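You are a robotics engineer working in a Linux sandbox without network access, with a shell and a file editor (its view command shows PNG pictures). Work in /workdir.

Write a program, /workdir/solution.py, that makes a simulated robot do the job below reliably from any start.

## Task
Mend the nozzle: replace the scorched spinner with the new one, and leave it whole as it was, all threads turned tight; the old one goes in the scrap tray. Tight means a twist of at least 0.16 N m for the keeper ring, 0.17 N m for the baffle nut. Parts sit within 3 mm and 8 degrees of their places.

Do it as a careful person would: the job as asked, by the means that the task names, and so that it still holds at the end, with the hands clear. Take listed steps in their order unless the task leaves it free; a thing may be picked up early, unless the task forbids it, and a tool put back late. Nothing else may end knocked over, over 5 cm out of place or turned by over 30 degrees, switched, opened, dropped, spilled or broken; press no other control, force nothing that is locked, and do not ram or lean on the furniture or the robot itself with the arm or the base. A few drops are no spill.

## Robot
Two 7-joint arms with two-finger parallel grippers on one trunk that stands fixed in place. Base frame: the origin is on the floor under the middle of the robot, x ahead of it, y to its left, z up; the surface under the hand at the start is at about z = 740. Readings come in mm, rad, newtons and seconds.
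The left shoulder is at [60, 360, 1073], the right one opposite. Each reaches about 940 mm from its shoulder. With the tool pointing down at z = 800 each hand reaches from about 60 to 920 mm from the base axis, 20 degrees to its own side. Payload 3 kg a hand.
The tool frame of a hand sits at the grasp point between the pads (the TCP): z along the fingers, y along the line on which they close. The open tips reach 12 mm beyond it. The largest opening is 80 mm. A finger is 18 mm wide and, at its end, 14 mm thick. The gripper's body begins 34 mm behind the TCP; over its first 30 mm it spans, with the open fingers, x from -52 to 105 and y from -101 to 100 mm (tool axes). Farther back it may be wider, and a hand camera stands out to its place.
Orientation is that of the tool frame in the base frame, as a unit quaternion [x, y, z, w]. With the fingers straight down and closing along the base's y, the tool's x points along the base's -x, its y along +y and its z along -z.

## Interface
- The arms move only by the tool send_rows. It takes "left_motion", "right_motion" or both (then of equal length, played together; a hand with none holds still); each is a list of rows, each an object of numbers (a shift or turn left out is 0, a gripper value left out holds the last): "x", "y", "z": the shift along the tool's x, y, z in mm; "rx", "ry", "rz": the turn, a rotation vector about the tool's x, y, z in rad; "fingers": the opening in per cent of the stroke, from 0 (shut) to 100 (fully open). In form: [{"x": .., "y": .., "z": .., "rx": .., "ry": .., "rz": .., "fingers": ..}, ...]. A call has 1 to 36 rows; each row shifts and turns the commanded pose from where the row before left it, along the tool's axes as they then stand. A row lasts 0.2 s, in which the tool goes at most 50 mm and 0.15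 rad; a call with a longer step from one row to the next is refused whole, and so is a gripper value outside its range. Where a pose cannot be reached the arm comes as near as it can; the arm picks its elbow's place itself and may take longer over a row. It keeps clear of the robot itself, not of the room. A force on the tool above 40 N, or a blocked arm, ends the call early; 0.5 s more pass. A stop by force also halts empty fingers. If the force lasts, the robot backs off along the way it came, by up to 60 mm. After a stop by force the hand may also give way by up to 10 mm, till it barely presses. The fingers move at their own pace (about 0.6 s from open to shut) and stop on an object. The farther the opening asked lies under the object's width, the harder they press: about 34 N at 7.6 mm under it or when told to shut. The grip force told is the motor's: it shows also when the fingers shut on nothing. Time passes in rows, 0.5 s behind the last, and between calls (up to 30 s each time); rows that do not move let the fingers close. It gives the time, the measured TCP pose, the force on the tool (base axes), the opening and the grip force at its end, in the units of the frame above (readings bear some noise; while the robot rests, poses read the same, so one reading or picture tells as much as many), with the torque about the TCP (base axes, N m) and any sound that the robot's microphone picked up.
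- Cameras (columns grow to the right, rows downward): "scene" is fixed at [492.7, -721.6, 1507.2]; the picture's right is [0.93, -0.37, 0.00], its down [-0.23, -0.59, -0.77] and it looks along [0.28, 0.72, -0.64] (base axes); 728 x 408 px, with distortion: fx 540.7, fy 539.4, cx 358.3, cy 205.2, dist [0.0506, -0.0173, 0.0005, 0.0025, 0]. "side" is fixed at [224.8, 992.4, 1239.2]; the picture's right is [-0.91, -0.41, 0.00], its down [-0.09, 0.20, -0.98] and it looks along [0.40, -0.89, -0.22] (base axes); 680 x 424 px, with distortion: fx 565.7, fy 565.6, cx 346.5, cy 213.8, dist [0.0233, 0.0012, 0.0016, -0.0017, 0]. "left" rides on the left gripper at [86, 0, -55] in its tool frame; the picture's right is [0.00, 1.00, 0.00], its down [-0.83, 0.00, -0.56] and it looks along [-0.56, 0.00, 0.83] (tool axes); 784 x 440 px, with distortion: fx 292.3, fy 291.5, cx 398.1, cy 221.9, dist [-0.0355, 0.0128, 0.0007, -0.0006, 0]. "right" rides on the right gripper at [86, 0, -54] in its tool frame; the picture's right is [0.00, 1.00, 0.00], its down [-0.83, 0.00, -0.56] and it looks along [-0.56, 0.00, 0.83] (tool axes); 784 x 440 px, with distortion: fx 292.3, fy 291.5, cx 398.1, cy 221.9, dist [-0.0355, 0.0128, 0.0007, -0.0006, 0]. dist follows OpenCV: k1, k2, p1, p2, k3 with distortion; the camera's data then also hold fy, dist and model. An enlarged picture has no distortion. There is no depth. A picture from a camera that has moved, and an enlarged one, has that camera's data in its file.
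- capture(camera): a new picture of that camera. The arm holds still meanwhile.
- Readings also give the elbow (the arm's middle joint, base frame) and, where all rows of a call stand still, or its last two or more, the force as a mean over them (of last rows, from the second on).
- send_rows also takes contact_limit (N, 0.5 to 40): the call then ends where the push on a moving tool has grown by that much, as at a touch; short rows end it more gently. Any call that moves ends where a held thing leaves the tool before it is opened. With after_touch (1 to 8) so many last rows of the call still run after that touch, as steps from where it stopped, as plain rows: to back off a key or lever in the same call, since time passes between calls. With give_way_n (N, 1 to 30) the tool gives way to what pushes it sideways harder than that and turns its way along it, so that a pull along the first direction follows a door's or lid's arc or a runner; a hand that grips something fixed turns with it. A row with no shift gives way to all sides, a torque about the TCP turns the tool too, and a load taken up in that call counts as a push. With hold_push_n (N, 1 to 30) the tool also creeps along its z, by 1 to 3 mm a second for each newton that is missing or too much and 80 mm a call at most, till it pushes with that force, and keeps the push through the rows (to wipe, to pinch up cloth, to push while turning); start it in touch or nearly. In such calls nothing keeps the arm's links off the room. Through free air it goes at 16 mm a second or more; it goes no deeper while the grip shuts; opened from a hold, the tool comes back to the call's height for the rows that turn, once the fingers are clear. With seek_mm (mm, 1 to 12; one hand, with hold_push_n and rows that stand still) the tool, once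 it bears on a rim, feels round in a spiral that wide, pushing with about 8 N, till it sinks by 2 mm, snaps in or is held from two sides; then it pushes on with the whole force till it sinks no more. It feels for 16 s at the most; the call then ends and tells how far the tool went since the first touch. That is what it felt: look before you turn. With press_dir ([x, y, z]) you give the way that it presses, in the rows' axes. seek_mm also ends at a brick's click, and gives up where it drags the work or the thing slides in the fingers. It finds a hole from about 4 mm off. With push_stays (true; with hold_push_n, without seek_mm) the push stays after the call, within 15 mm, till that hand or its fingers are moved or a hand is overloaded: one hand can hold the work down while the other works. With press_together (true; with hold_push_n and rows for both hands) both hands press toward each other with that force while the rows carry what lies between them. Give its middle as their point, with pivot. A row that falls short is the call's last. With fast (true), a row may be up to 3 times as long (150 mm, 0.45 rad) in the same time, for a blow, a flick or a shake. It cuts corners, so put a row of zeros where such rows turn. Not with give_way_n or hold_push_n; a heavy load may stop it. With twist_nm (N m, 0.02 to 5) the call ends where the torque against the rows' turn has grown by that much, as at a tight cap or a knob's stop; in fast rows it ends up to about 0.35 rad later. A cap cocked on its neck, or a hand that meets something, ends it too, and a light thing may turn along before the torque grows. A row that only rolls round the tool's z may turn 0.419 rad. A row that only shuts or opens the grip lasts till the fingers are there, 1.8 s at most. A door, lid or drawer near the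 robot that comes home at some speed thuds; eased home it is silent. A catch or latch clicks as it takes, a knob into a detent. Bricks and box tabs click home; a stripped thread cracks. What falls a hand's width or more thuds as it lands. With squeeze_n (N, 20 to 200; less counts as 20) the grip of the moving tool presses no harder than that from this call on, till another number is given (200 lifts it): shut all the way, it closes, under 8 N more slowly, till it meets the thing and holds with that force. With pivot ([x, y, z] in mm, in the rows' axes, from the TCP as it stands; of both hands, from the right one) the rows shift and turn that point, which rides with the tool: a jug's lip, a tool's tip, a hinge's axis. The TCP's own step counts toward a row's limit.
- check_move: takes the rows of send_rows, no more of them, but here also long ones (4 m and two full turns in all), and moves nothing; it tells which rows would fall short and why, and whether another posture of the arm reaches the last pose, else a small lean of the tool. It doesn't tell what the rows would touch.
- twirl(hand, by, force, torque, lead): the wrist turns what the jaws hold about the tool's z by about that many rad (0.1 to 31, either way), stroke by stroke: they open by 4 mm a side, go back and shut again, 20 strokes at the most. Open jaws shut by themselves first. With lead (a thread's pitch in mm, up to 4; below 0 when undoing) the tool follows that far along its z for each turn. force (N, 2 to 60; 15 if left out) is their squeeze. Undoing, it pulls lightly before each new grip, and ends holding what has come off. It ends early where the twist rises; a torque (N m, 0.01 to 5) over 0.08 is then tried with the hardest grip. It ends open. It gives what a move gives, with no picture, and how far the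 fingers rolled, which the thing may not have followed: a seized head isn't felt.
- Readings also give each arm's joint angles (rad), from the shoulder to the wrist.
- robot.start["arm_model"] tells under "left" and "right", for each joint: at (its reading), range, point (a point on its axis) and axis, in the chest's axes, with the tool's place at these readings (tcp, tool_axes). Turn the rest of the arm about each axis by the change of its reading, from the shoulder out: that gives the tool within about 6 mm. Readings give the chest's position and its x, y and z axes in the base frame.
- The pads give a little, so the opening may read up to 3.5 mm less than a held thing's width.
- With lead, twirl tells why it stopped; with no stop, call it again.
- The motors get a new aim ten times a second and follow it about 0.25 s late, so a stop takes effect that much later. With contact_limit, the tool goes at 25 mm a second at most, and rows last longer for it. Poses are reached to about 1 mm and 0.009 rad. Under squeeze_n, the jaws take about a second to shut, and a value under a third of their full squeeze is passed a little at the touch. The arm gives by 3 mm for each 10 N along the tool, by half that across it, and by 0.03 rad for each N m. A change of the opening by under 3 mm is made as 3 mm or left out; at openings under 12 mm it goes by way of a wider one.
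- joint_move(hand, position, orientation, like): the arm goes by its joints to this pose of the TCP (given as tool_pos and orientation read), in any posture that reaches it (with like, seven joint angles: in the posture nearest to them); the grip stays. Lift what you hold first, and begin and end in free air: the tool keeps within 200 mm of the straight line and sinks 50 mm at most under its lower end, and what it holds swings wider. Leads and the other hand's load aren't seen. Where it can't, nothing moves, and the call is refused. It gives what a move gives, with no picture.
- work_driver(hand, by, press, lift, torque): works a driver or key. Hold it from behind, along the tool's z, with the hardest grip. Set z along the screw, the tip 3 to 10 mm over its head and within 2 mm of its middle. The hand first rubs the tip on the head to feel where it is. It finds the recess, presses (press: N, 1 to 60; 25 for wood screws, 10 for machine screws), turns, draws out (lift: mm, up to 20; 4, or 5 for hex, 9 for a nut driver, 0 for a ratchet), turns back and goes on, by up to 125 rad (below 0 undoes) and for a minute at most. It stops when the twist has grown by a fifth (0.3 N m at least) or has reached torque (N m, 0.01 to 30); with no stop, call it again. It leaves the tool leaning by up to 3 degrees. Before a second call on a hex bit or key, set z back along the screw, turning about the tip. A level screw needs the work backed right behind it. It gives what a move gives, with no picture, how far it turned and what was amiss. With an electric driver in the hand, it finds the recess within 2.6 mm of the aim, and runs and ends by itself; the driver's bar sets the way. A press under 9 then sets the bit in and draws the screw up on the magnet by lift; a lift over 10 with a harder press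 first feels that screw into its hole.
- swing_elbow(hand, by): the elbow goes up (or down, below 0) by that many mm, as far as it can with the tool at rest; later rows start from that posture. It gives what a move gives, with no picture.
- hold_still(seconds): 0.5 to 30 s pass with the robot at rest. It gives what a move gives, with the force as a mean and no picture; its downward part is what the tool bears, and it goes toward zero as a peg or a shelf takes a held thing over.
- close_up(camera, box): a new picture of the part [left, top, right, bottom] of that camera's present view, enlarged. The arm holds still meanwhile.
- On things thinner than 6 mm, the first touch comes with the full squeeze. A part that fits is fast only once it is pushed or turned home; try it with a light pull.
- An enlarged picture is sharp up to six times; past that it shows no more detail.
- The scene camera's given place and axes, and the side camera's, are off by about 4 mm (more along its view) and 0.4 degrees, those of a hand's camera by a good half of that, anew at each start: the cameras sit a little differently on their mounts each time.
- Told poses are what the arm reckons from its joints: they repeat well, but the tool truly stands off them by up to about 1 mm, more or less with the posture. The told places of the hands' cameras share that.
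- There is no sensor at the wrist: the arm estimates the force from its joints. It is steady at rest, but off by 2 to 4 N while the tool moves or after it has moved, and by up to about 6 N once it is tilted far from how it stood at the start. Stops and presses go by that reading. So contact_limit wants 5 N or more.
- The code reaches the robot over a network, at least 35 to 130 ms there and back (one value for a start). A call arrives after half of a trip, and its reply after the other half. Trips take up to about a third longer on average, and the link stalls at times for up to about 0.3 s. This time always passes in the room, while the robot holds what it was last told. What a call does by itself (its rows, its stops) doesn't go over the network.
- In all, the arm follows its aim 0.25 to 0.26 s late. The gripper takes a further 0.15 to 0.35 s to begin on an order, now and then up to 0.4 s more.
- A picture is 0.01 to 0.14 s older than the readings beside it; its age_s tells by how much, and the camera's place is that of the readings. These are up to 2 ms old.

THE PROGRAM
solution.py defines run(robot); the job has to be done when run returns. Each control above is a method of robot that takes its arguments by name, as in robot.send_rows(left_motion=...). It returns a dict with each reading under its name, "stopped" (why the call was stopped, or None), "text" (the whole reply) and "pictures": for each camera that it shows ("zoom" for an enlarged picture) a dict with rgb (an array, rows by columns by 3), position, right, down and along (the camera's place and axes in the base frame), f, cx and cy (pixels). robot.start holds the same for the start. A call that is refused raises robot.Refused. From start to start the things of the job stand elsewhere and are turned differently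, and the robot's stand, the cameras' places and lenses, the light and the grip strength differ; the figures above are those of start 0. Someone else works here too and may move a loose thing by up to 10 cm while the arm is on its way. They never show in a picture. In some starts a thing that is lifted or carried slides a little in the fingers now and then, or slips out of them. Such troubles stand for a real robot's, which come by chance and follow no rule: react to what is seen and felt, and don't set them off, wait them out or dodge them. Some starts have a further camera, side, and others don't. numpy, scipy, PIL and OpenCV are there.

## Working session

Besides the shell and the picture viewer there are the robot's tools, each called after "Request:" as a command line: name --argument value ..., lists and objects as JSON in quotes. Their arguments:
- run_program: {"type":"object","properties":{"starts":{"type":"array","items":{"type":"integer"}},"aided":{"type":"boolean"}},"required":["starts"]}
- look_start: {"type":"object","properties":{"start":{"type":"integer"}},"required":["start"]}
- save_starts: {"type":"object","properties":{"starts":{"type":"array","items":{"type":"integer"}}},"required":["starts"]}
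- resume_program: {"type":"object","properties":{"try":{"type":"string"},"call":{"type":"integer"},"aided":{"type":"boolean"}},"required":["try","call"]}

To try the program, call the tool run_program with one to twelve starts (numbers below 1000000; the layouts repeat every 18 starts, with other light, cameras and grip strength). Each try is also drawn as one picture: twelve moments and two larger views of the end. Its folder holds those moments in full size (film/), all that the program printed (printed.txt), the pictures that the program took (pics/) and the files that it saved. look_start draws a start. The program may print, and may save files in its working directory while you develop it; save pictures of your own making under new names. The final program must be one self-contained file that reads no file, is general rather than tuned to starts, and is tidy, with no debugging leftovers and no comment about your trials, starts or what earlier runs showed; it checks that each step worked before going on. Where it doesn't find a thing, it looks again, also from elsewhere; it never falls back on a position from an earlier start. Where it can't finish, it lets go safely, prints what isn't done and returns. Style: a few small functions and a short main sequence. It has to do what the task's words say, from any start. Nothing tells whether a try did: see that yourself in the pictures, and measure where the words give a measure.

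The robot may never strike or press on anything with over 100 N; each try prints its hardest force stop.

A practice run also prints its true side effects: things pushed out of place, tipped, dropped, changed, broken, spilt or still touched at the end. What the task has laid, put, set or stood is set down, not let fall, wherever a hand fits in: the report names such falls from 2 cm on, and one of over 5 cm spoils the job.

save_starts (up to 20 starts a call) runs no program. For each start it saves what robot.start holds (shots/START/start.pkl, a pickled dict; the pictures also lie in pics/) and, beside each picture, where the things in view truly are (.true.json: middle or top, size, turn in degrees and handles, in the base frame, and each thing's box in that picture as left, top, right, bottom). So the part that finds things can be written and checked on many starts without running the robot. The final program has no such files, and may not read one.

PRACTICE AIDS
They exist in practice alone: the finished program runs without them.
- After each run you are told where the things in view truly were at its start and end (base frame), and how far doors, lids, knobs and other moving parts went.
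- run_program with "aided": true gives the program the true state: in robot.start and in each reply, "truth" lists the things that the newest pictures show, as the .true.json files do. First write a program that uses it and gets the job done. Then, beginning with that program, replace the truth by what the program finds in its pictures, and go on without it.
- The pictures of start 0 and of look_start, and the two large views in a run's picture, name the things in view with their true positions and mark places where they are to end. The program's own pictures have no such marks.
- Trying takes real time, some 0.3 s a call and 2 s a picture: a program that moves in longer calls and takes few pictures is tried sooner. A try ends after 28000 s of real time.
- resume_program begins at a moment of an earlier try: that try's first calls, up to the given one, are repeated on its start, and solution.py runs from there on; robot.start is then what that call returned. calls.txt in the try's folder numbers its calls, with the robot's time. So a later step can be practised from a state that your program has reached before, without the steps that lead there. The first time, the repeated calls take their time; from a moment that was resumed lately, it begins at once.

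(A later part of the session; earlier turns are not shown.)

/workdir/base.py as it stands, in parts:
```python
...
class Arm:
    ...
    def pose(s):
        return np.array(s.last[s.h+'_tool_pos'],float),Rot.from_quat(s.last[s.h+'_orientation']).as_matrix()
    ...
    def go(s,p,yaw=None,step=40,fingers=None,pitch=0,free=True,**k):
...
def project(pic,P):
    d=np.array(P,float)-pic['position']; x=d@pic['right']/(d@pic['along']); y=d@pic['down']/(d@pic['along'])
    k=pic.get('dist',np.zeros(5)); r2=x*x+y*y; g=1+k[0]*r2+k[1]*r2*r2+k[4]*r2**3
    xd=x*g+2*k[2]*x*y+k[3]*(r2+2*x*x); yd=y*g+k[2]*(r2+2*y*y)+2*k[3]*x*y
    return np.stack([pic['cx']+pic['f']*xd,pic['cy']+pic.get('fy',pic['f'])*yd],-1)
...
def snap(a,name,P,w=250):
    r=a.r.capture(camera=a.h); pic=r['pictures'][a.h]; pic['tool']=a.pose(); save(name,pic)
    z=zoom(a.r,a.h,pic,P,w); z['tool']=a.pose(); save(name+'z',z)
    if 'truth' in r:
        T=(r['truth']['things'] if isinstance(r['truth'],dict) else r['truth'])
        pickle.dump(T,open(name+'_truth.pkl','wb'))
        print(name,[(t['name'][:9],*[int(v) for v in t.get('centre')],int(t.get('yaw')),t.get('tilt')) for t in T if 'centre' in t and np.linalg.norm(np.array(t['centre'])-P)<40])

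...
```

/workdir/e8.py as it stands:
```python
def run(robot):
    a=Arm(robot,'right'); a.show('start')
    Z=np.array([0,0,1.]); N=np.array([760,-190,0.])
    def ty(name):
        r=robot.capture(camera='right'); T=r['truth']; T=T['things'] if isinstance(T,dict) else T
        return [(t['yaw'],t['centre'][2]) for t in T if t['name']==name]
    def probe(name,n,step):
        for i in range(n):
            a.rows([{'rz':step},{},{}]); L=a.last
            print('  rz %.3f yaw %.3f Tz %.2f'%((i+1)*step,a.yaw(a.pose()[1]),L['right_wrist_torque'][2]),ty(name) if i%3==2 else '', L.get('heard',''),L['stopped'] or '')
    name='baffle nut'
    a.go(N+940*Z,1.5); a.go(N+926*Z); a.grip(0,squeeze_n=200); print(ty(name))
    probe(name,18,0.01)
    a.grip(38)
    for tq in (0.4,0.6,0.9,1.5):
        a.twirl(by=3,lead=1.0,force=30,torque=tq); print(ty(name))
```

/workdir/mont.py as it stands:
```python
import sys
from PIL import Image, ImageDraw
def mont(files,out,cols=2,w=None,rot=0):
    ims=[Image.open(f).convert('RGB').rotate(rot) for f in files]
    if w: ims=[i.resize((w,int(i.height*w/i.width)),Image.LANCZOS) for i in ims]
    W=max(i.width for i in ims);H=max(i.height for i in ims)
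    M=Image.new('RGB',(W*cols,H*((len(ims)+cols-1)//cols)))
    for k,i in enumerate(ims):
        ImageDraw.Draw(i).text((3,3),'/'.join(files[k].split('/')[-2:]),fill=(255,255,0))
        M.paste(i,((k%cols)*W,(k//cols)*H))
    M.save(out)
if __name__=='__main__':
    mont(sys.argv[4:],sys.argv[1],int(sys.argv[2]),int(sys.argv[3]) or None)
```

View /workdir/pics/a.png

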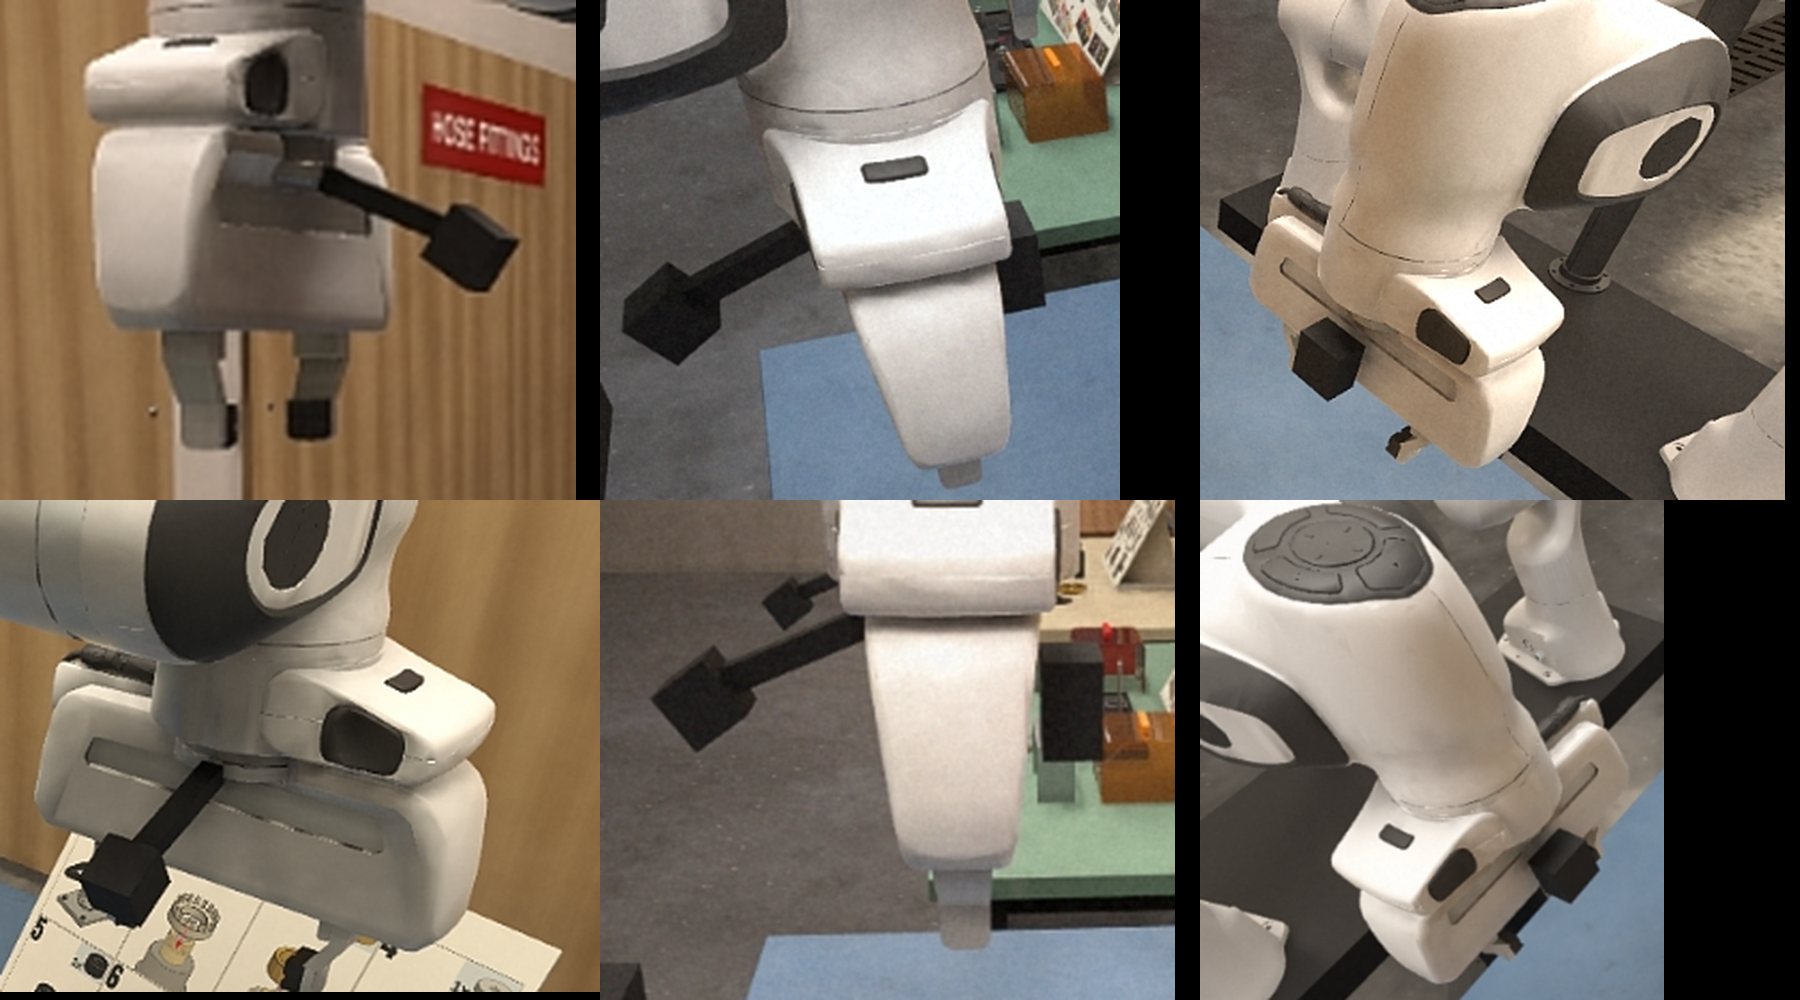

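Request:
resume_program --try "009_start0" --call 155 --aided true

```text
start 0: the program ran to its end; ended at 819 s after 37 calls; force stops 0; side effects: none; picture: runs/011_start0/film.png
truly, at the start (base frame, mm): spinner middle [686.0, -49.0, 748.0], turned -42.0 degrees; baffle disc middle [760.0, -190.0, 909.0], turned -20.0 degrees; keeper ring middle [760.0, -190.0, 897.0], turned -20.0 degrees; baffle nut middle [760.0, -190.0, 919.0], turned -20.0 degrees; rubber bumper middle [760.0, -190.0, 883.0], turned -20.0 degrees; scrap top [828.0, -35.0, 744.0], turned 116.0 degrees
truly, at the end (base frame, mm): spinner middle [759.0, -190.0, 888.0], turned -42.0 degrees; baffle disc middle [761.0, -190.0, 909.0], turned -13.0 degrees; keeper ring middle [760.0, -190.0, 897.0], turned -11.0 degrees; baffle nut middle [760.0, -190.0, 919.0], turned 47.0 degrees; rubber bumper middle [601.0, -331.0, 767.0], turned -20.0 degrees; scorched spinner middle [520.0, -291.0, 748.0], turned -17.0 degrees; scrap top [828.0, -35.0, 744.0], turned 116.0 degrees; scrap tray middle [828.0, -35.0, 755.0], turned 116.0 degrees; leaflet middle [1074.0, -185.0, 873.0], turned -94.0 degrees
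start | t 722.6 p [ 759.4 -189.2  928.3] yaw -0.732 tilt [0.018 0.002] F [0.4, 0.1, -0.6] T [0.07, 0.12, 0.21] gap 37.6 0.1 STOP
go [ 760. -190.  940.] | t 726.6 p [ 760.4 -190.2  940.1] yaw 1.503 tilt [ 0.001 -0.002] F [0.6, 1.1, 0.1] T [-0.03, 0.28, 0.19] gap 37.6 0.1 
go [ 760. -190.  926.] | t 727.5 p [ 760.1 -190.2  926.6] yaw 1.499 tilt [ 0.003 -0.   ] F [0.0, 0.4, 2.0] T [-0.04, 0.14, 0.23] gap 37.6 0.0 
grip 0 | t 728.7 p [ 759.7 -190.1  926.5] yaw 1.499 tilt [0. 0.] F [0.3, 0.8, 0.6] T [0.06, 0.09, 0.15] gap 23.9 34.3 
[(63.0, 919.0)]
  rz 0.010 yaw 1.493 Tz 0.25   
  rz 0.020 yaw 1.479 Tz 0.28   
  rz 0.030 yaw 1.473 Tz 0.25 [(63.0, 919.0)]  
  rz 0.040 yaw 1.463 Tz 0.26   
  rz 0.050 yaw 1.455 Tz 0.21   
  rz 0.060 yaw 1.439 Tz 0.31 [(62.0, 919.0)]  
  rz 0.070 yaw 1.434 Tz 0.29   
  rz 0.080 yaw 1.421 Tz 0.33   
  rz 0.090 yaw 1.415 Tz 0.34 [(62.0, 919.0)]  
  rz 0.100 yaw 1.402 Tz 0.41   
  rz 0.110 yaw 1.394 Tz 0.42   
  rz 0.120 yaw 1.378 Tz 0.45 [(62.0, 919.0)]  
  rz 0.130 yaw 1.374 Tz 0.48   
  rz 0.140 yaw 1.367 Tz 0.47   
  rz 0.150 yaw 1.353 Tz 0.41 [(61.0, 919.0)]  
  rz 0.160 yaw 1.347 Tz 0.44   
  rz 0.170 yaw 1.335 Tz 0.49   
  rz 0.180 yaw 1.323 Tz 0.52 [(60.0, 919.0)]  
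grip 38 | t 752.4 p [ 759.7 -190.1  926.4] yaw 1.323 tilt [-0.003  0.   ] F [2.1, 0.9, 3.5] T [0.04, 0.47, 0.25] gap 37.6 0.0 
twirl {'by': 3, 'lead': 1.0, 'force': 30, 'torque': 0.4} | t 765.1 p [ 759.7 -190.1  926.5] yaw 1.143 tilt [-0.001  0.002] F [-1.0, 0.6, 2.0] T [-0.06, 0.11, 0.15] gap 37.7 0.1 STOP
   >> fingers rolled: 0.035 / strokes: 2 / stopped: the twist at the wrist rose to the torque asked for
[(51.0, 919.0)]
twirl {'by': 3, 'lead': 1.0, 'force': 30, 'torque': 0.6} | t 784.1 p [ 759.6 -190.   926.6] yaw 0.247 tilt [0.004 0.004] F [1.7, 0.1, 0.4] T [0.03, 0.32, 0.14] gap 37.1 0.0 
   >> fingers rolled: 3.002 / strokes: 3
[(49.0, 919.0)]
twirl {'by': 3, 'lead': 1.0, 'force': 30, 'torque': 0.9} | t 802.5 p [ 759.9 -190.1  926.5] yaw -0.656 tilt [0.003 0.003] F [2.2, 0.8, 1.1] T [0.05, 0.39, 0.05] gap 38.2 0.1 
   >> fingers rolled: 3.002 / strokes: 3
[(48.0, 919.0)]
twirl {'by': 3, 'lead': 1.0, 'force': 30, 'torque': 1.5} | t 819.2 p [ 759.7 -190.7  926.7] yaw -1.557 tilt [0.003 0.009] F [1.2, 2.3, 1.6] T [-0.12, 0.32, 0.25] gap 37.7 0.1 
   >> fingers rolled: 3.002 / strokes: 2
[(47.0, 919.0)]
```

```bash
cd /workdir; d=$(ls -d runs/* | tail -1); cat $d/printed.txt |cut -c1-200 | head -24
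```

```text
start | t 722.6 p [ 759.4 -189.2  928.3] yaw -0.732 tilt [0.018 0.002] F [0.4, 0.1, -0.6] T [0.07, 0.12, 0.21] gap 37.6 0.1 STOP
go [ 760. -190.  940.] | t 726.6 p [ 760.4 -190.2  940.1] yaw 1.503 tilt [ 0.001 -0.002] F [0.6, 1.1, 0.1] T [-0.03, 0.28, 0.19] gap 37.6 0.1 
go [ 760. -190.  926.] | t 727.5 p [ 760.1 -190.2  926.6] yaw 1.499 tilt [ 0.003 -0.   ] F [0.0, 0.4, 2.0] T [-0.04, 0.14, 0.23] gap 37.6 0.0 
grip 0 | t 728.7 p [ 759.7 -190.1  926.5] yaw 1.499 tilt [0. 0.] F [0.3, 0.8, 0.6] T [0.06, 0.09, 0.15] gap 23.9 34.3 
[(63.0, 919.0)]
  rz 0.010 yaw 1.493 Tz 0.25   
  rz 0.020 yaw 1.479 Tz 0.28   
  rz 0.030 yaw 1.473 Tz 0.25 [(63.0, 919.0)]  
  rz 0.040 yaw 1.463 Tz 0.26   
  rz 0.050 yaw 1.455 Tz 0.21   
  rz 0.060 yaw 1.439 Tz 0.31 [(62.0, 919.0)]  
  rz 0.070 yaw 1.434 Tz 0.29   
  rz 0.080 yaw 1.421 Tz 0.33   
  rz 0.090 yaw 1.415 Tz 0.34 [(62.0, 919.0)]  
  rz 0.100 yaw 1.402 Tz 0.41   
  rz 0.110 yaw 1.394 Tz 0.42   
  rz 0.120 yaw 1.378 Tz 0.45 [(62.0, 919.0)]  
  rz 0.130 yaw 1.374 Tz 0.48   
  rz 0.140 yaw 1.367 Tz 0.47   
  rz 0.150 yaw 1.353 Tz 0.41 [(61.0, 919.0)]  
  rz 0.160 yaw 1.347 Tz 0.44   
  rz 0.170 yaw 1.335 Tz 0.49   
  rz 0.180 yaw 1.323 Tz 0.52 [(60.0, 919.0)]  
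grip 38 | t 752.4 p [ 759.7 -190.1  926.4] yaw 1.323 tilt [-0.003  0.   ] F [2.1, 0.9, 3.5] T [0.04, 0.47, 0.25] gap 37.6 0.0 
```

```bash
cd /workdir; sed -i "s/name='baffle nut'/name='keeper ring'/; s/N+940\*Z,1.5); a.go(N+926\*Z)/N+935*Z,2.5); a.go(N+909*Z)/; s/a.grip(38)/a.grip(55)/; s/lead=1.0/lead=1.5/; s/(0.4,0.6,0.9,1.5)/(0.35,0.5,0.7,1.0)/; s/probe(name,18,0.01)/probe(name,9,0.012)/" e8.py; cat base.py e8.py > solution.py
```

```text
(no output)
```

Request:
resume_program --try "009_start0" --call 109 --aided true

```text
start 0: the program ran to its end; ended at 601 s after 25 calls; force stops 0; side effects: none; picture: runs/012_start0/film.png
truly, at the start (base frame, mm): spinner middle [686.0, -49.0, 748.0], turned -42.0 degrees; baffle disc middle [760.0, -190.0, 909.0], turned -20.0 degrees; keeper ring middle [760.0, -190.0, 897.0], turned -20.0 degrees; baffle nut middle [760.0, -190.0, 919.0], turned -20.0 degrees; rubber bumper middle [760.0, -190.0, 883.0], turned -20.0 degrees; scrap top [828.0, -35.0, 744.0], turned 116.0 degrees
truly, at the end (base frame, mm): spinner middle [760.0, -190.0, 888.0], turned -44.0 degrees; baffle disc middle [600.0, -150.0, 744.0], turned -20.0 degrees; keeper ring middle [760.0, -190.0, 897.0], turned -20.0 degrees; baffle nut middle [599.0, -230.0, 746.0], turned 164.0 degrees; rubber bumper middle [601.0, -331.0, 767.0], turned -20.0 degrees; scorched spinner middle [520.0, -291.0, 748.0], turned -17.0 degrees; scrap top [828.0, -35.0, 744.0], turned 116.0 degrees; scrap tray middle [828.0, -35.0, 755.0], turned 116.0 degrees; leaflet middle [1074.0, -185.0, 873.0], turned -94.0 degrees
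start | t 519.7 p [ 760.1 -189.2  908.6] yaw 0.813 tilt [ 0.006 -0.004] F [-0.5, 1.0, 2.2] T [-0.07, 0.04, 0.16] gap 57.3 0.1 STOP
go [ 760. -190.  935.] | t 522.9 p [ 760.1 -190.8  934.6] yaw 2.503 tilt [ 0.004 -0.001] F [0.6, 0.0, -0.5] T [0.02, 0.27, 0.16] gap 57.3 0.1 
go [ 760. -190.  909.] | t 523.7 p [ 759.1 -190.   909.3] yaw 2.499 tilt [0.003 0.001] F [1.1, -0.2, 2.7] T [0.14, 0.28, 0.23] gap 57.3 0.0 
grip 0 | t 525.4 p [ 759.3 -189.6  908.8] yaw 2.499 tilt [0.003 0.001] F [2.6, 0.2, 1.1] T [0.29, 0.31, 0.17] gap 37.6 33.6 
[(-11.0, 897.0)]
  rz 0.012 yaw 2.497 Tz 0.40   
  rz 0.024 yaw 2.486 Tz 0.48   
  rz 0.036 yaw 2.477 Tz 0.50 [(-13.0, 897.0)]  
  rz 0.048 yaw 2.461 Tz 0.51   
  rz 0.060 yaw 2.450 Tz 0.38   
  rz 0.072 yaw 2.441 Tz 0.42 [(-15.0, 897.0)]  
  rz 0.084 yaw 2.422 Tz 0.41   
  rz 0.096 yaw 2.411 Tz 0.50   
  rz 0.108 yaw 2.403 Tz 0.50 [(-16.0, 897.0)]  
grip 55 | t 537.9 p [ 759.5 -189.7  908.8] yaw 2.394 tilt [-0.001  0.003] F [0.6, 0.2, 1.1] T [-0.01, 0.15, 0.26] gap 55.5 0.1 
twirl {'by': 3, 'lead': 1.5, 'force': 30, 'torque': 0.35} | t 551.1 p [ 759.4 -189.6  908.9] yaw 2.183 tilt [-0.003  0.004] F [1.4, 2.3, 3.0] T [-0.23, 0.34, 0.33] gap 57.3 0.2 STOP
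   >> fingers rolled: 0.035 / strokes: 2 / stopped: the twist at the wrist rose to the torque asked for
[(-20.0, 897.0)]
twirl {'by': 3, 'lead': 1.5, 'force': 30, 'torque': 0.5} | t 565.4 p [ 759.9 -189.7  908.7] yaw 1.768 tilt [-0.002  0.007] F [2.5, -0.5, 2.1] T [-0.07, 0.41, 0.32] gap 57.3 0.2 STOP
   >> fingers rolled: 0.384 / strokes: 2 / stopped: the twist at the wrist rose to the torque asked for
[(-20.0, 897.0)]
twirl {'by': 3, 'lead': 1.5, 'force': 30, 'torque': 0.7} | t 575.6 p [ 759.7 -188.9  908.6] yaw -1.227 tilt [-0.001  0.006] F [0.6, -0.3, 2.4] T [0.02, 0.33, 0.21] gap 56.6 0.1 
   >> fingers rolled: 3.002 / strokes: 2
[(-20.0, 897.0)]
twirl {'by': 3, 'lead': 1.5, 'force': 30, 'torque': 1.0} | t 600.6 p [ 759.4 -189.   909.8] yaw -1.075 tilt [-0.004  0.012] F [1.5, -0.1, 3.4] T [0.05, 0.28, 0.25] gap 57.6 0.1 
   >> fingers rolled: 3.002 / strokes: 3
[(-20.0, 897.0)]
```

```bash
cd /workdir; cat > vis0.py <<'E'
import numpy as np, cv2, pickle
from scipy.ndimage import map_coordinates
from scipy.optimize import minimize
from base import project
def load(n): return pickle.load(open(n+'.pkl','rb'))
def shifted(pic,t):
    q=dict(pic); q['position']=pic['position']+pic['tool'][1]@t; return q
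def grads(pic,s=1.0):
    L=cv2.GaussianBlur(np.log(pic['rgb'].astype(np.float32)+15),(0,0),s)
    return cv2.Sobel(L,-1,1,0,scale=1/8),cv2.Sobel(L,-1,0,1,scale=1/8)
def score(pic,G,C,r,ang):
    P=np.array(C)+r*np.stack([np.cos(ang),np.sin(ang),0*ang],-1); P2=np.array(C)+r*np.stack([np.cos(ang+.01),np.sin(ang+.01),0*ang],-1)
    u=project(pic,P); t=project(pic,P2)-u; t/=np.linalg.norm(t,axis=-1,keepdims=True)
    m=u.astype(np.float32)[None]
    gx=cv2.remap(G[0],m,None,cv2.INTER_LINEAR)[0]; gy=cv2.remap(G[1],m,None,cv2.INTER_LINEAR)[0]
    gn=np.linalg.norm(gx*t[:,1:]-gy*t[:,:1],axis=1); gt=np.linalg.norm(gx*t[:,:1]+gy*t[:,1:],axis=1)
    g=np.maximum(gn-gt,0)
    return g/(g+0.04)
E
cat > t2.py <<'E'
from vis0 import *
names=['runs/004_start0/n0z','runs/004_start0/n2z','runs/005_start0/n5z','runs/005_start0/n3z','runs/007_start0/d0z','runs/009_start0/nut_tw2z']
pics=[load(n) for n in names]
ang=np.linspace(0,2*np.pi,180,endpoint=False)
print(pics[0]['f'],pics[0].keys())
# per picture: fit centre of the disc's top with two chamfer circles
for n,p in zip(names,pics):
    best=None
    G=grads(p,2.5)
    g=[(score(p,G,[760+x,-190+y,913],17.2,ang).mean(),x,y) for x in np.arange(-5,5,.25) for y in np.arange(-5,5,.25)]
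    s,x,y=max(g); R=p['tool'][1]
    print(n,round(s,2),x,y,'in tool',(R.T@[x,y,0]).round(2), p['tool'][0])
E
python3 t2.py
```

```text
1140.0 dict_keys(['position', 'right', 'down', 'along', 'f', 'cx', 'cy', 'age_s', 'rgb', 'tool'])
runs/004_start0/n0z 0.45 -0.5 0.5 in tool [0.5 0.5 0. ] [ 760.2 -189.8  960.4]
runs/004_start0/n2z 0.52 1.5 -1.0 in tool [ 1.72  0.54 -0.01] [ 759.4 -189.8  928.2]
runs/005_start0/n5z 0.64 1.25 -0.25 in tool [0.72 1.05 0.01] [ 759.3 -190.9  958.6]
runs/005_start0/n3z 0.5 2.25 0.25 in tool [ 1.78  1.4  -0.01] [ 759.9 -189.9  931. ]
runs/007_start0/d0z 0.66 -0.5 1.0 in tool [0.5  1.   0.01] [ 759.9 -192.3  939.2]
runs/009_start0/nut_tw2z 0.49 0.75 1.75 in tool [0.61 1.8  0.02] [ 759.3 -189.3  928.3]
```

```bash
cd /workdir; sed -n 62,80p runs/009_start0/calls.txt | tr '\n' ';'; cat > e9.py <<'E'
def run(robot):
    a=Arm(robot,'right'); a.show=lambda *x:None
    Z=np.array([0,0,1.]); N=np.array([760,-190,0.])
    def sn(name,P,w):
        pic=dict(robot.start['pictures']['right']) if 0 else None
        snap(a,name,P,w)
    a.go(a.cp*[1,1,0]+960*Z)
    a.go(N+960*Z,0,fingers=100)
    for k,y in enumerate([0,1.57,3.14,-1.57]):
        a.go(N+945*Z,y); a.go(N+940*Z,y); sn('bare%d'%k,N+900*Z,220)
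    a.go(N+1080*Z,0,pitch=0.55)
    for k,(dx,dy) in enumerate([(-100,0),(-100,-180),(-100,180),(-250,0),(0,-150),(0,120)]):
        a.go(N+[dx,dy,1080],0,pitch=0.45); sn('over%d'%k,N+800*Z,400)
    for nm,P,h,w in [('new',[686,-49],756,240),('old',[520,-291],756,240),('keep',[520,-191],755,220),('disc',[600,-150],748,200),('nut',[599,-230],752,180),('bump',[601,-331],794,300)]:
        P=np.array([*P,0.]); a.go(a.cp*[1,1,0]+960*Z); a.go(P+960*Z,0)
        for k,y in enumerate([0,1.57,3.14]):
            top=830 if nm!='new' else 900
            a.go(P+top*Z,y)
            if k==0 and nm!='bump': a.go(P+(h+30)*Z)
            sn('%s%d'%(nm,k),P+(h-4)*Z,w*(1 if k==0 or nm=='bump' else .8)); a.go(P+top*Z)
    a.go(a.cp*[1,1,0]+960*Z); a.go([480,-50,960],0,fingers=0); a.go([480,-50,765]); a.go([480,-50,740],step=2,contact_limit=6); print('touch shut',a.pose(),a.last['right_ft_force'])
    a.go([480,-50,775],fingers=50); a.go([480,-50,765]); a.go([480,-50,740],step=2,contact_limit=6); print('touch open',a.pose(),a.last['right_ft_force'])
    a.go([480,-50,960],fingers=0); a.go(N+960*Z);a.go(N+945*Z); a.go(N+920*Z,step=2,contact_limit=6); print('touch stem',a.pose(),a.last['right_ft_force']); a.go(N+960*Z)
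E
cat base.py e9.py > solution.py
```

```text
62 380.4 s send_rows;63 382.6 s send_rows;64 383.6 s send_rows;65 384.4 s send_rows;66 386.0 s send_rows;67 388.2 s send_rows;68 389.8 s send_rows;69 389.9 s capture;70 390.2 s close_up;71 390.5 s capture;72 391.3 s send_rows;73 392.4 s send_rows;74 394.1 s send_rows;75 395.9 s send_rows;76 397.3 s send_rows;77 398.1 s send_rows;78 398.2 s capture;79 398.5 s close_up;80 400.1 s send_rows;
```

Request:
resume_program --try "009_start0" --call 66

```text
start 0: the program crashed; ended at 414 s after 19 calls; force stops 0; side effects: none; picture: runs/013_start0/film.png
truly, at the start (base frame, mm): spinner middle [686.0, -49.0, 748.0], turned -42.0 degrees; baffle disc middle [760.0, -190.0, 909.0], turned -20.0 degrees; keeper ring middle [760.0, -190.0, 897.0], turned -20.0 degrees; baffle nut middle [760.0, -190.0, 919.0], turned -20.0 degrees; rubber bumper middle [760.0, -190.0, 883.0], turned -20.0 degrees; scrap top [828.0, -35.0, 744.0], turned 116.0 degrees
truly, at the end (base frame, mm): spinner middle [686.0, -49.0, 748.0], turned -42.0 degrees; baffle disc middle [600.0, -150.0, 744.0], turned -20.0 degrees; keeper ring middle [520.0, -191.0, 748.0], turned -19.0 degrees; baffle nut middle [599.0, -230.0, 746.0], turned 164.0 degrees; rubber bumper middle [601.0, -331.0, 767.0], turned -20.0 degrees; scorched spinner middle [520.0, -291.0, 748.0], turned -17.0 degrees; scrap top [828.0, -35.0, 744.0], turned 116.0 degrees; scrap tray middle [828.0, -35.0, 755.0], turned 116.0 degrees; leaflet middle [1074.0, -185.0, 873.0], turned -94.0 degrees
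   >> right hand out of reach, approached as far as the arm can: row 12 (row 12: the arm is stretched; short by 7.0 mm and 0.087 rad)
Traceback (most recent call last):
  File "solution.py", line 94, in run
    a.go(N+1080*Z,0,pitch=0.55)
    ~~~~^^^^^^^^^^^^^^^^^^^^^^^
  File "solution.py", line 42, in go
    if not k and np.linalg.norm(s.pose()[0]-p)>5: raise RuntimeError('short')
                                                  ^^^^^^^^^^^^^^^^^^^^^^^^^^^
RuntimeError: short
```

```bash
cd /workdir; d=$(ls -d runs/* | tail -1); python3 mont.py pics/a.png 4 480 $d/over[0-3]z.png $d/bare[01]z.png $d/{new,old,keep,disc,nut}[01]z.png
```

```text
Traceback (most recent call last):
  File "/workdir/mont.py", line 13, in <module>
    mont(sys.argv[4:],sys.argv[1],int(sys.argv[2]),int(sys.argv[3]) or None)
    ~~~~^^^^^^^^^^^^^^^^^^^^^^^^^^^^^^^^^^^^^^^^^^^^^^^^^^^^^^^^^^^^^^^^^^^^
  File "/workdir/mont.py", line 4, in mont
    ims=[Image.open(f).convert('RGB').rotate(rot) for f in files]
         ~~~~~~~~~~^^^
FileNotFoundError: [Errno 2] No such file or directory: 'runs/013_start0/over[0-3]z.png'
```

View /workdir/pics/a.png

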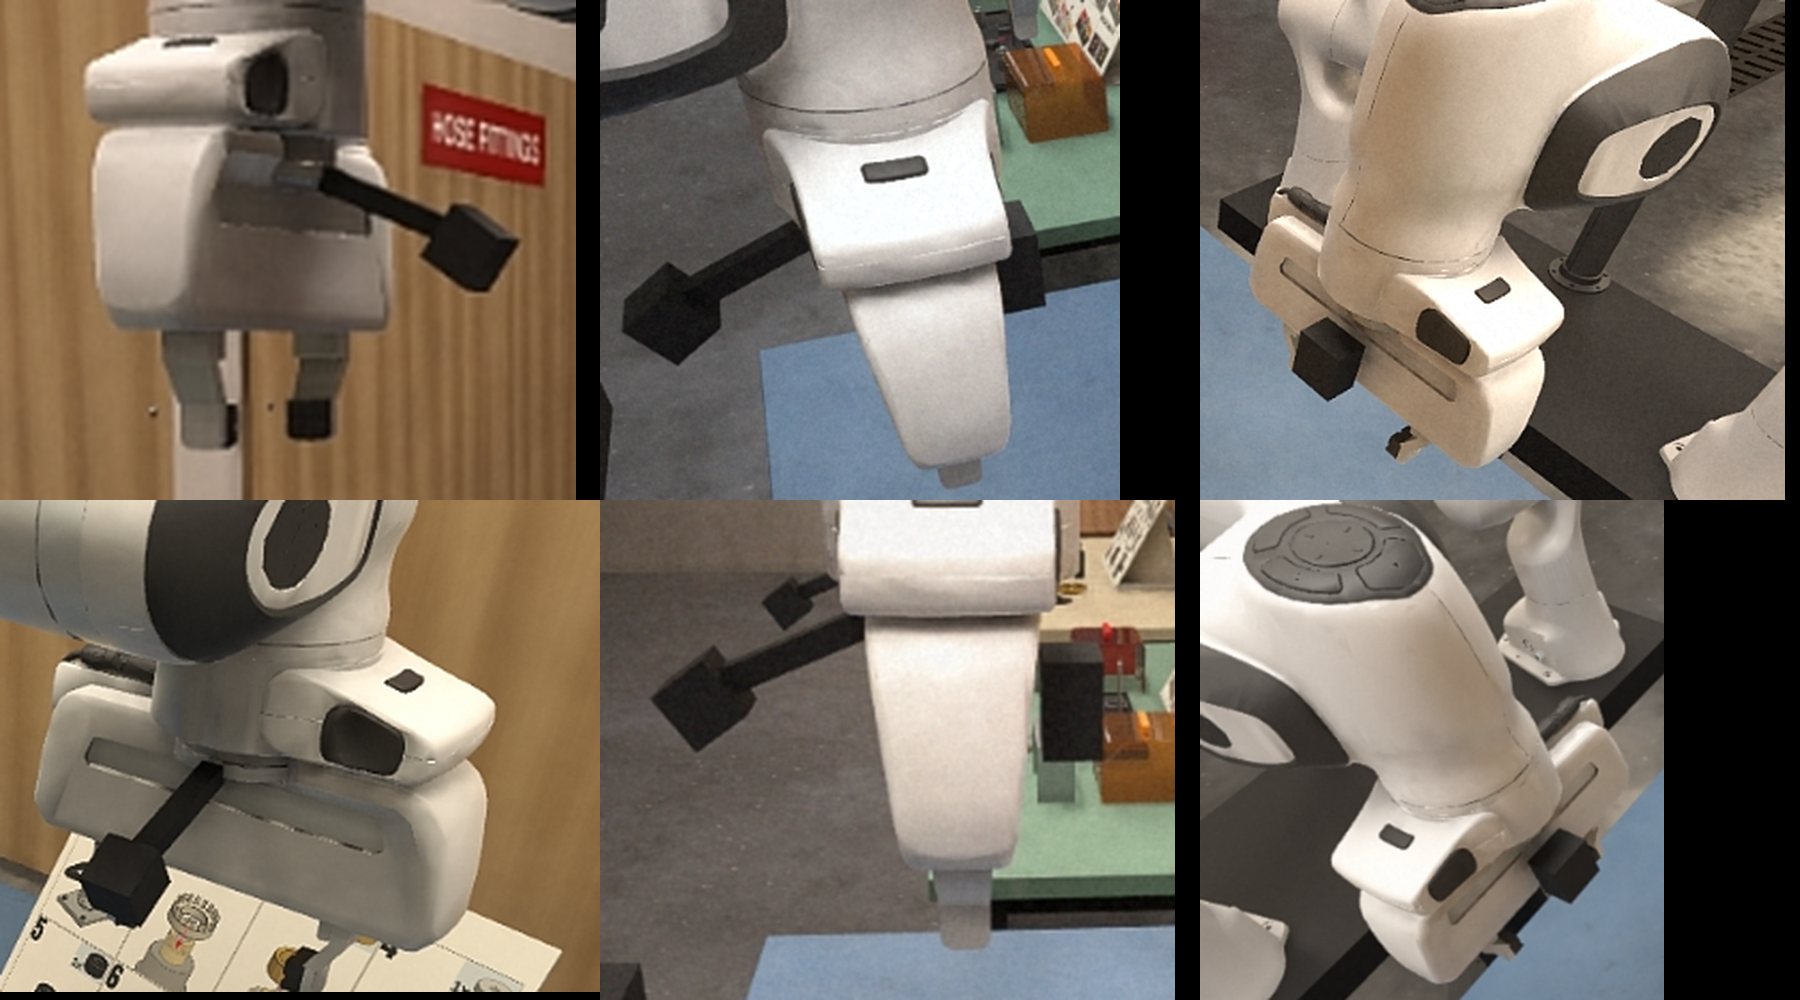

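```bash
cd /workdir; sed -i "s/a.go(N+1080\*Z,0,pitch=0.55)/a.go(N+1080*Z,0)/; s/\[(-100,0),(-100,-180),(-100,180),(-250,0),(0,-150),(0,120)\]/[(-100,0),(-100,-180),(-140,180),(-250,0),(-60,-100),(-330,-100)]/; s/pitch=0.45/pitch=0.3/" e9.py; cat base.py e9.py > solution.py
```

```text
(no output)
```

Request:
resume_program --try "009_start0" --call 66

```text
start 0: the program ran to its end; ended at 567 s after 138 calls; force stops 0; side effects: none; picture: runs/014_start0/film.png
truly, at the start (base frame, mm): spinner middle [686.0, -49.0, 748.0], turned -42.0 degrees; baffle disc middle [760.0, -190.0, 909.0], turned -20.0 degrees; keeper ring middle [760.0, -190.0, 897.0], turned -20.0 degrees; baffle nut middle [760.0, -190.0, 919.0], turned -20.0 degrees; rubber bumper middle [760.0, -190.0, 883.0], turned -20.0 degrees; scrap top [828.0, -35.0, 744.0], turned 116.0 degrees
truly, at the end (base frame, mm): spinner middle [686.0, -49.0, 748.0], turned -42.0 degrees; baffle disc middle [600.0, -150.0, 744.0], turned -20.0 degrees; keeper ring middle [520.0, -191.0, 748.0], turned -19.0 degrees; baffle nut middle [599.0, -230.0, 746.0], turned 164.0 degrees; rubber bumper middle [601.0, -331.0, 767.0], turned -20.0 degrees; scorched spinner middle [520.0, -291.0, 748.0], turned -17.0 degrees; scrap top [828.0, -35.0, 744.0], turned 116.0 degrees; scrap tray middle [828.0, -35.0, 755.0], turned 116.0 degrees; leaflet middle [1074.0, -185.0, 873.0], turned -94.0 degrees
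   >> stopped in row 9 touch
touch shut (array([480.4, -49.5, 752.5]), array([[-1.   ,  0.006, -0.002],
       [ 0.006,  1.   ,  0.002],
       [ 0.002,  0.002, -1.   ]])) [0.4, 0.1, 3.0]
   >> stopped in row 9 touch
touch open (array([480.3, -50. , 752.6]), array([[-1.   ,  0.002, -0.   ],
       [ 0.002,  1.   , -0.006],
       [-0.   , -0.006, -1.   ]])) [0.7, -0.4, 1.8]
   >> stopped in row 8 touch
touch stem (array([ 760.7, -190.2,  935.4]), array([[-1.   ,  0.002,  0.002],
       [ 0.002,  1.   ,  0.002],
       [-0.002,  0.002, -1.   ]])) [0.0, -0.2, 2.2]
```

```bash
cd /workdir; d=$(ls -d runs/* | tail -1); rm pics/a.png; python3 mont.py pics/a.png 4 440 $d/over[0-3]z.png $d/bare[01]z.png $d/{new,old,keep,disc,nut}[01]z.png
```

```text
(no output)
```

View /workdir/pics/a.png

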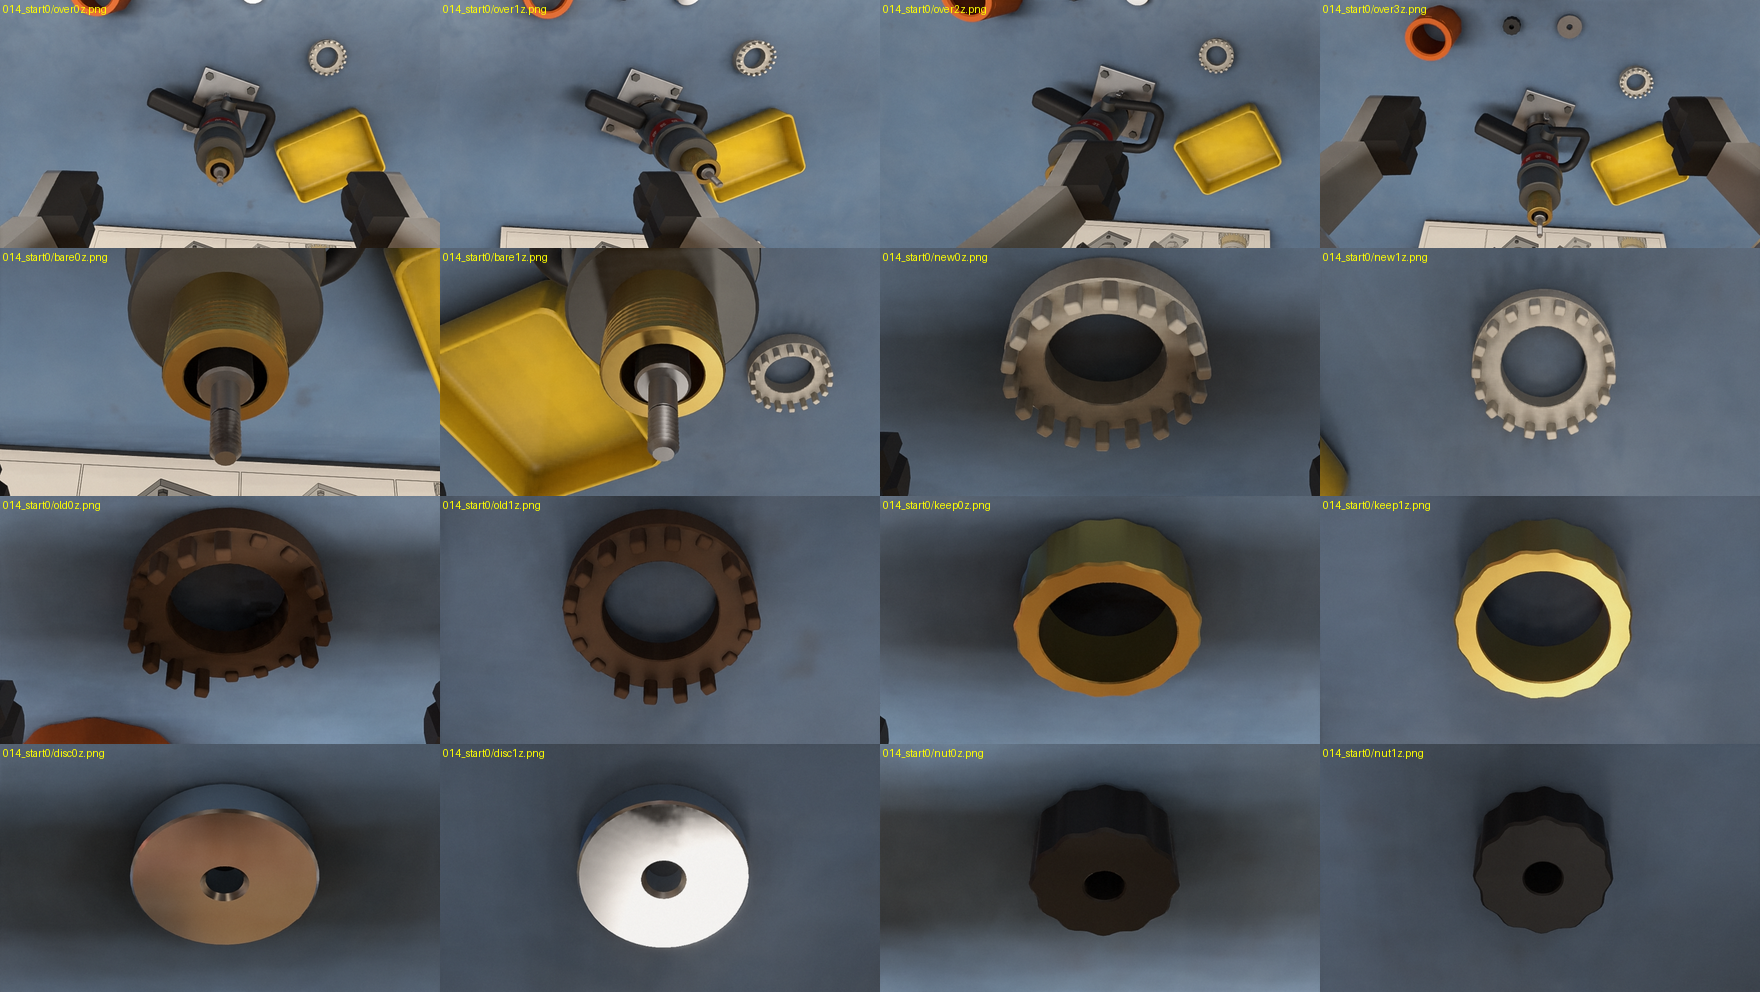

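```bash
cd /workdir; cat > t3.py <<'E'
from vis0 import *
import matplotlib; matplotlib.use('Agg'); import matplotlib.pyplot as plt
np.set_printoptions(suppress=True,precision=2)
d='runs/014_start0/'
ang=np.linspace(0,2*np.pi,180,endpoint=False)
sets={'keep':([520,-191,755],14.2),'new':([686,-49,749],14.0),'bump':([601,-331,794],21.3),'disc':([600,-150,748],17.2)}
P={k:[load(d+f'{k}{i}z') for i in range(3)] for k in sets}
x=np.array([0.5,-0.7,0]+sum([[0,0,0] for k in sets],[]),float); x[0]=-0.5
for s in (6,3,1.5):
    G={k:[grads(p,s) for p in P[k]] for k in sets}
    def f(x,keys):
        tot=0
        for j,k in enumerate(sets):
            if k not in keys: continue
            C,r=sets[k]
            for p,g in zip(P[k],G[k]): tot+=score(shifted(p,x[:3]),g,np.array(C)+[x[3+3*j],x[4+3*j],0],r+x[5+3*j],ang).mean()
        return -tot
    x=minimize(f,x,args=(list(sets),),method='Powell',options=dict(xtol=1e-2,ftol=1e-4,direc=np.eye(len(x))*0.1)).x
    print(s,x[:3],x[3:].reshape(-1,3).tolist().__repr__()[:0],x[3:].reshape(-1,3),[round(-f(x,[k])/3,2) for k in sets])
pickle.dump(x,open('cal0.pkl','wb'))
E
python3 t3.py
```

```text
Traceback (most recent call last):
  File "/workdir/t3.py", line 2, in <module>
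    import matplotlib; matplotlib.use('Agg'); import matplotlib.pyplot as plt
    ^^^^^^^^^^^^^^^^^
ModuleNotFoundError: No module named 'matplotlib'
```

```bash
cd /workdir; sed -i '/matplotlib/d' t3.py; time python3 t3.py
```

```text
6 [ 0.55 -1.06 -1.9 ]  [[ 0.6   0.2   0.08]
 [ 0.67 -0.25  0.24]
 [ 0.66  0.04 -0.42]
 [ 0.71  0.07  0.38]] [np.float64(0.72), np.float64(0.67), np.float64(0.57), np.float64(0.57)]
3 [ 0.58 -1.04 -1.92]  [[ 0.62  0.19  0.08]
 [ 0.7  -0.22  0.32]
 [ 0.43  0.05 -0.55]
 [ 0.68  0.05  0.38]] [np.float64(0.77), np.float64(0.78), np.float64(0.53), np.float64(0.69)]
1.5 [-0.36 -0.98 -0.41]  [[ 0.44  0.16 -0.11]
 [ 0.45 -0.1   0.15]
 [ 0.68 -1.   -0.95]
 [ 0.45  0.02  0.2 ]] [np.float64(0.85), np.float64(0.86), np.float64(0.43), np.float64(0.76)]
real	0m7.038s
user	0m6.899s
sys	0m0.293s
```

```bash
cd /workdir; cat > t4.py <<'E'
from vis0 import *
from scipy.ndimage import maximum_filter
d='runs/014_start0/'
t=np.array([-0.36,-0.98,-0.41])
sets={'keep':([520.44,-190.84,740],(12,21),(-2,17)),'new':([686.45,-49.1,740],(12,25),(-2,18)),'bump':([601.2,-331,740],(18,31),(40,57)),'disc':([600.45,-150,740],(2,19),(-2,10)),'nut':([599.3,-230,740],(2,14),(-2,14)),'bare':([760.3,-190,880],(1,25),(-2,45))}
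tiles=[]
for k,(C,rr,zz) in sets.items():
    P=[shifted(load(d+f'{k}{i}z'),t) for i in range(3)]; G=[grads(p,1.0) for p in P]
    rs=np.arange(*rr,0.1); zs=np.arange(*zz,0.15 if k!='bare' else 0.3); C=np.array(C,float)
    # centre refinement with the strongest circle
    def full(C,r,z):
        out=[]
        for p,g in zip(P,G):
            v=p['position']-C; a0=np.arctan2(v[1],v[0]); a=a0+np.linspace(-np.pi/2,1.5*np.pi,96,endpoint=False)
            s=score(p,g,C+[0,0,z],r,a); out.append([s[:48].mean(),s[48:].mean()])
        return np.mean(out,0)
    M=np.array([[full(C,r,z) for r in rs] for z in zs[::-1]])
    im=np.stack([M[...,0],M[...,1],M.min(-1)],-1); im=cv2.resize((np.clip(im/0.85,0,1)**2*255).astype(np.uint8),(600,480),interpolation=cv2.INTER_NEAREST)
    cv2.putText(im,f'{k} r{rr} z{zz}',(5,15),0,.5,(255,255,255)); tiles.append(im)
    S=M.mean(-1); pk=(S==maximum_filter(S,5))&(S>0.35)
    print(k,[(round(rs[j],1).item(),round(zs[::-1][i],1).item(),M[i,j].round(2).tolist()) for i,j in zip(*np.nonzero(pk))])
cv2.imwrite('pics/a.png',np.vstack([np.hstack(tiles[:3]),np.hstack(tiles[3:])])[...,::-1])
E
time python3 t4.py
```

```text
keep [(14.1, 15.2, [0.89, 0.89]), (18.8, 15.1, [0.68, 0.77]), (16.9, 11.0, [0.37, 0.37]), (13.2, 2.6, [0.22, 0.58]), (14.0, 1.4, [0.11, 0.69])]
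new [(23.1, 16.1, [0.42, 0.35]), (20.4, 15.7, [0.35, 0.41]), (12.8, 12.7, [0.19, 0.53]), (14.1, 9.1, [0.9, 0.87]), (23.6, 8.9, [0.79, 0.4]), (12.1, 6.1, [0.3, 0.43]), (12.9, 4.4, [0.48, 0.47]), (12.4, 3.4, [0.45, 0.47]), (12.2, 2.0, [0.43, 0.37]), (14.0, 1.6, [0.23, 0.79]), (23.6, 1.3, [0.76, 0.18]), (23.4, 0.7, [0.74, 0.19])]
bump [(22.5, 54.7, [0.57, 0.41]), (28.8, 53.9, [0.59, 0.73]), (20.6, 52.4, [0.68, 0.56]), (30.3, 52.3, [0.22, 0.64]), (19.8, 50.2, [0.63, 0.48])]
disc [(4.6, 8.5, [0.82, 0.72]), (16.9, 8.5, [0.73, 0.84]), (17.4, 7.7, [0.81, 0.78]), (3.7, 7.1, [0.67, 0.85]), (2.1, 4.0, [0.39, 0.32])]
nut [(3.4, 12.2, [0.54, 0.73]), (12.0, 11.9, [0.38, 0.46]), (11.7, -1.0, [0.52, 0.18])]
bare [(1.9, 43.6, [0.37, 0.49]), (2.8, 33.4, [0.64, 0.19]), (2.1, 32.8, [0.57, 0.13]), (1.6, 32.2, [0.56, 0.15]), (1.0, 31.6, [0.63, 0.15]), (5.8, 25.3, [0.63, 0.64]), (6.2, 25.0, [0.7, 0.62]), (10.6, 25.0, [0.42, 0.33]), (9.0, 22.0, [0.77, 0.76]), (13.3, 22.0, [0.61, 0.61]), (6.3, 18.7, [0.58, 0.14]), (11.3, 18.7, [0.4, 0.38]), (5.9, 18.1, [0.59, 0.14]), (12.2, 18.1, [0.44, 0.34]), (12.5, 17.8, [0.45, 0.32]), (13.2, 17.2, [0.44, 0.33]), (13.7, 16.6, [0.43, 0.35]), (2.8, 14.5, [0.47, 0.29])]
real	0m46.064s
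user	0m45.371s
sys	0m0.174s
```

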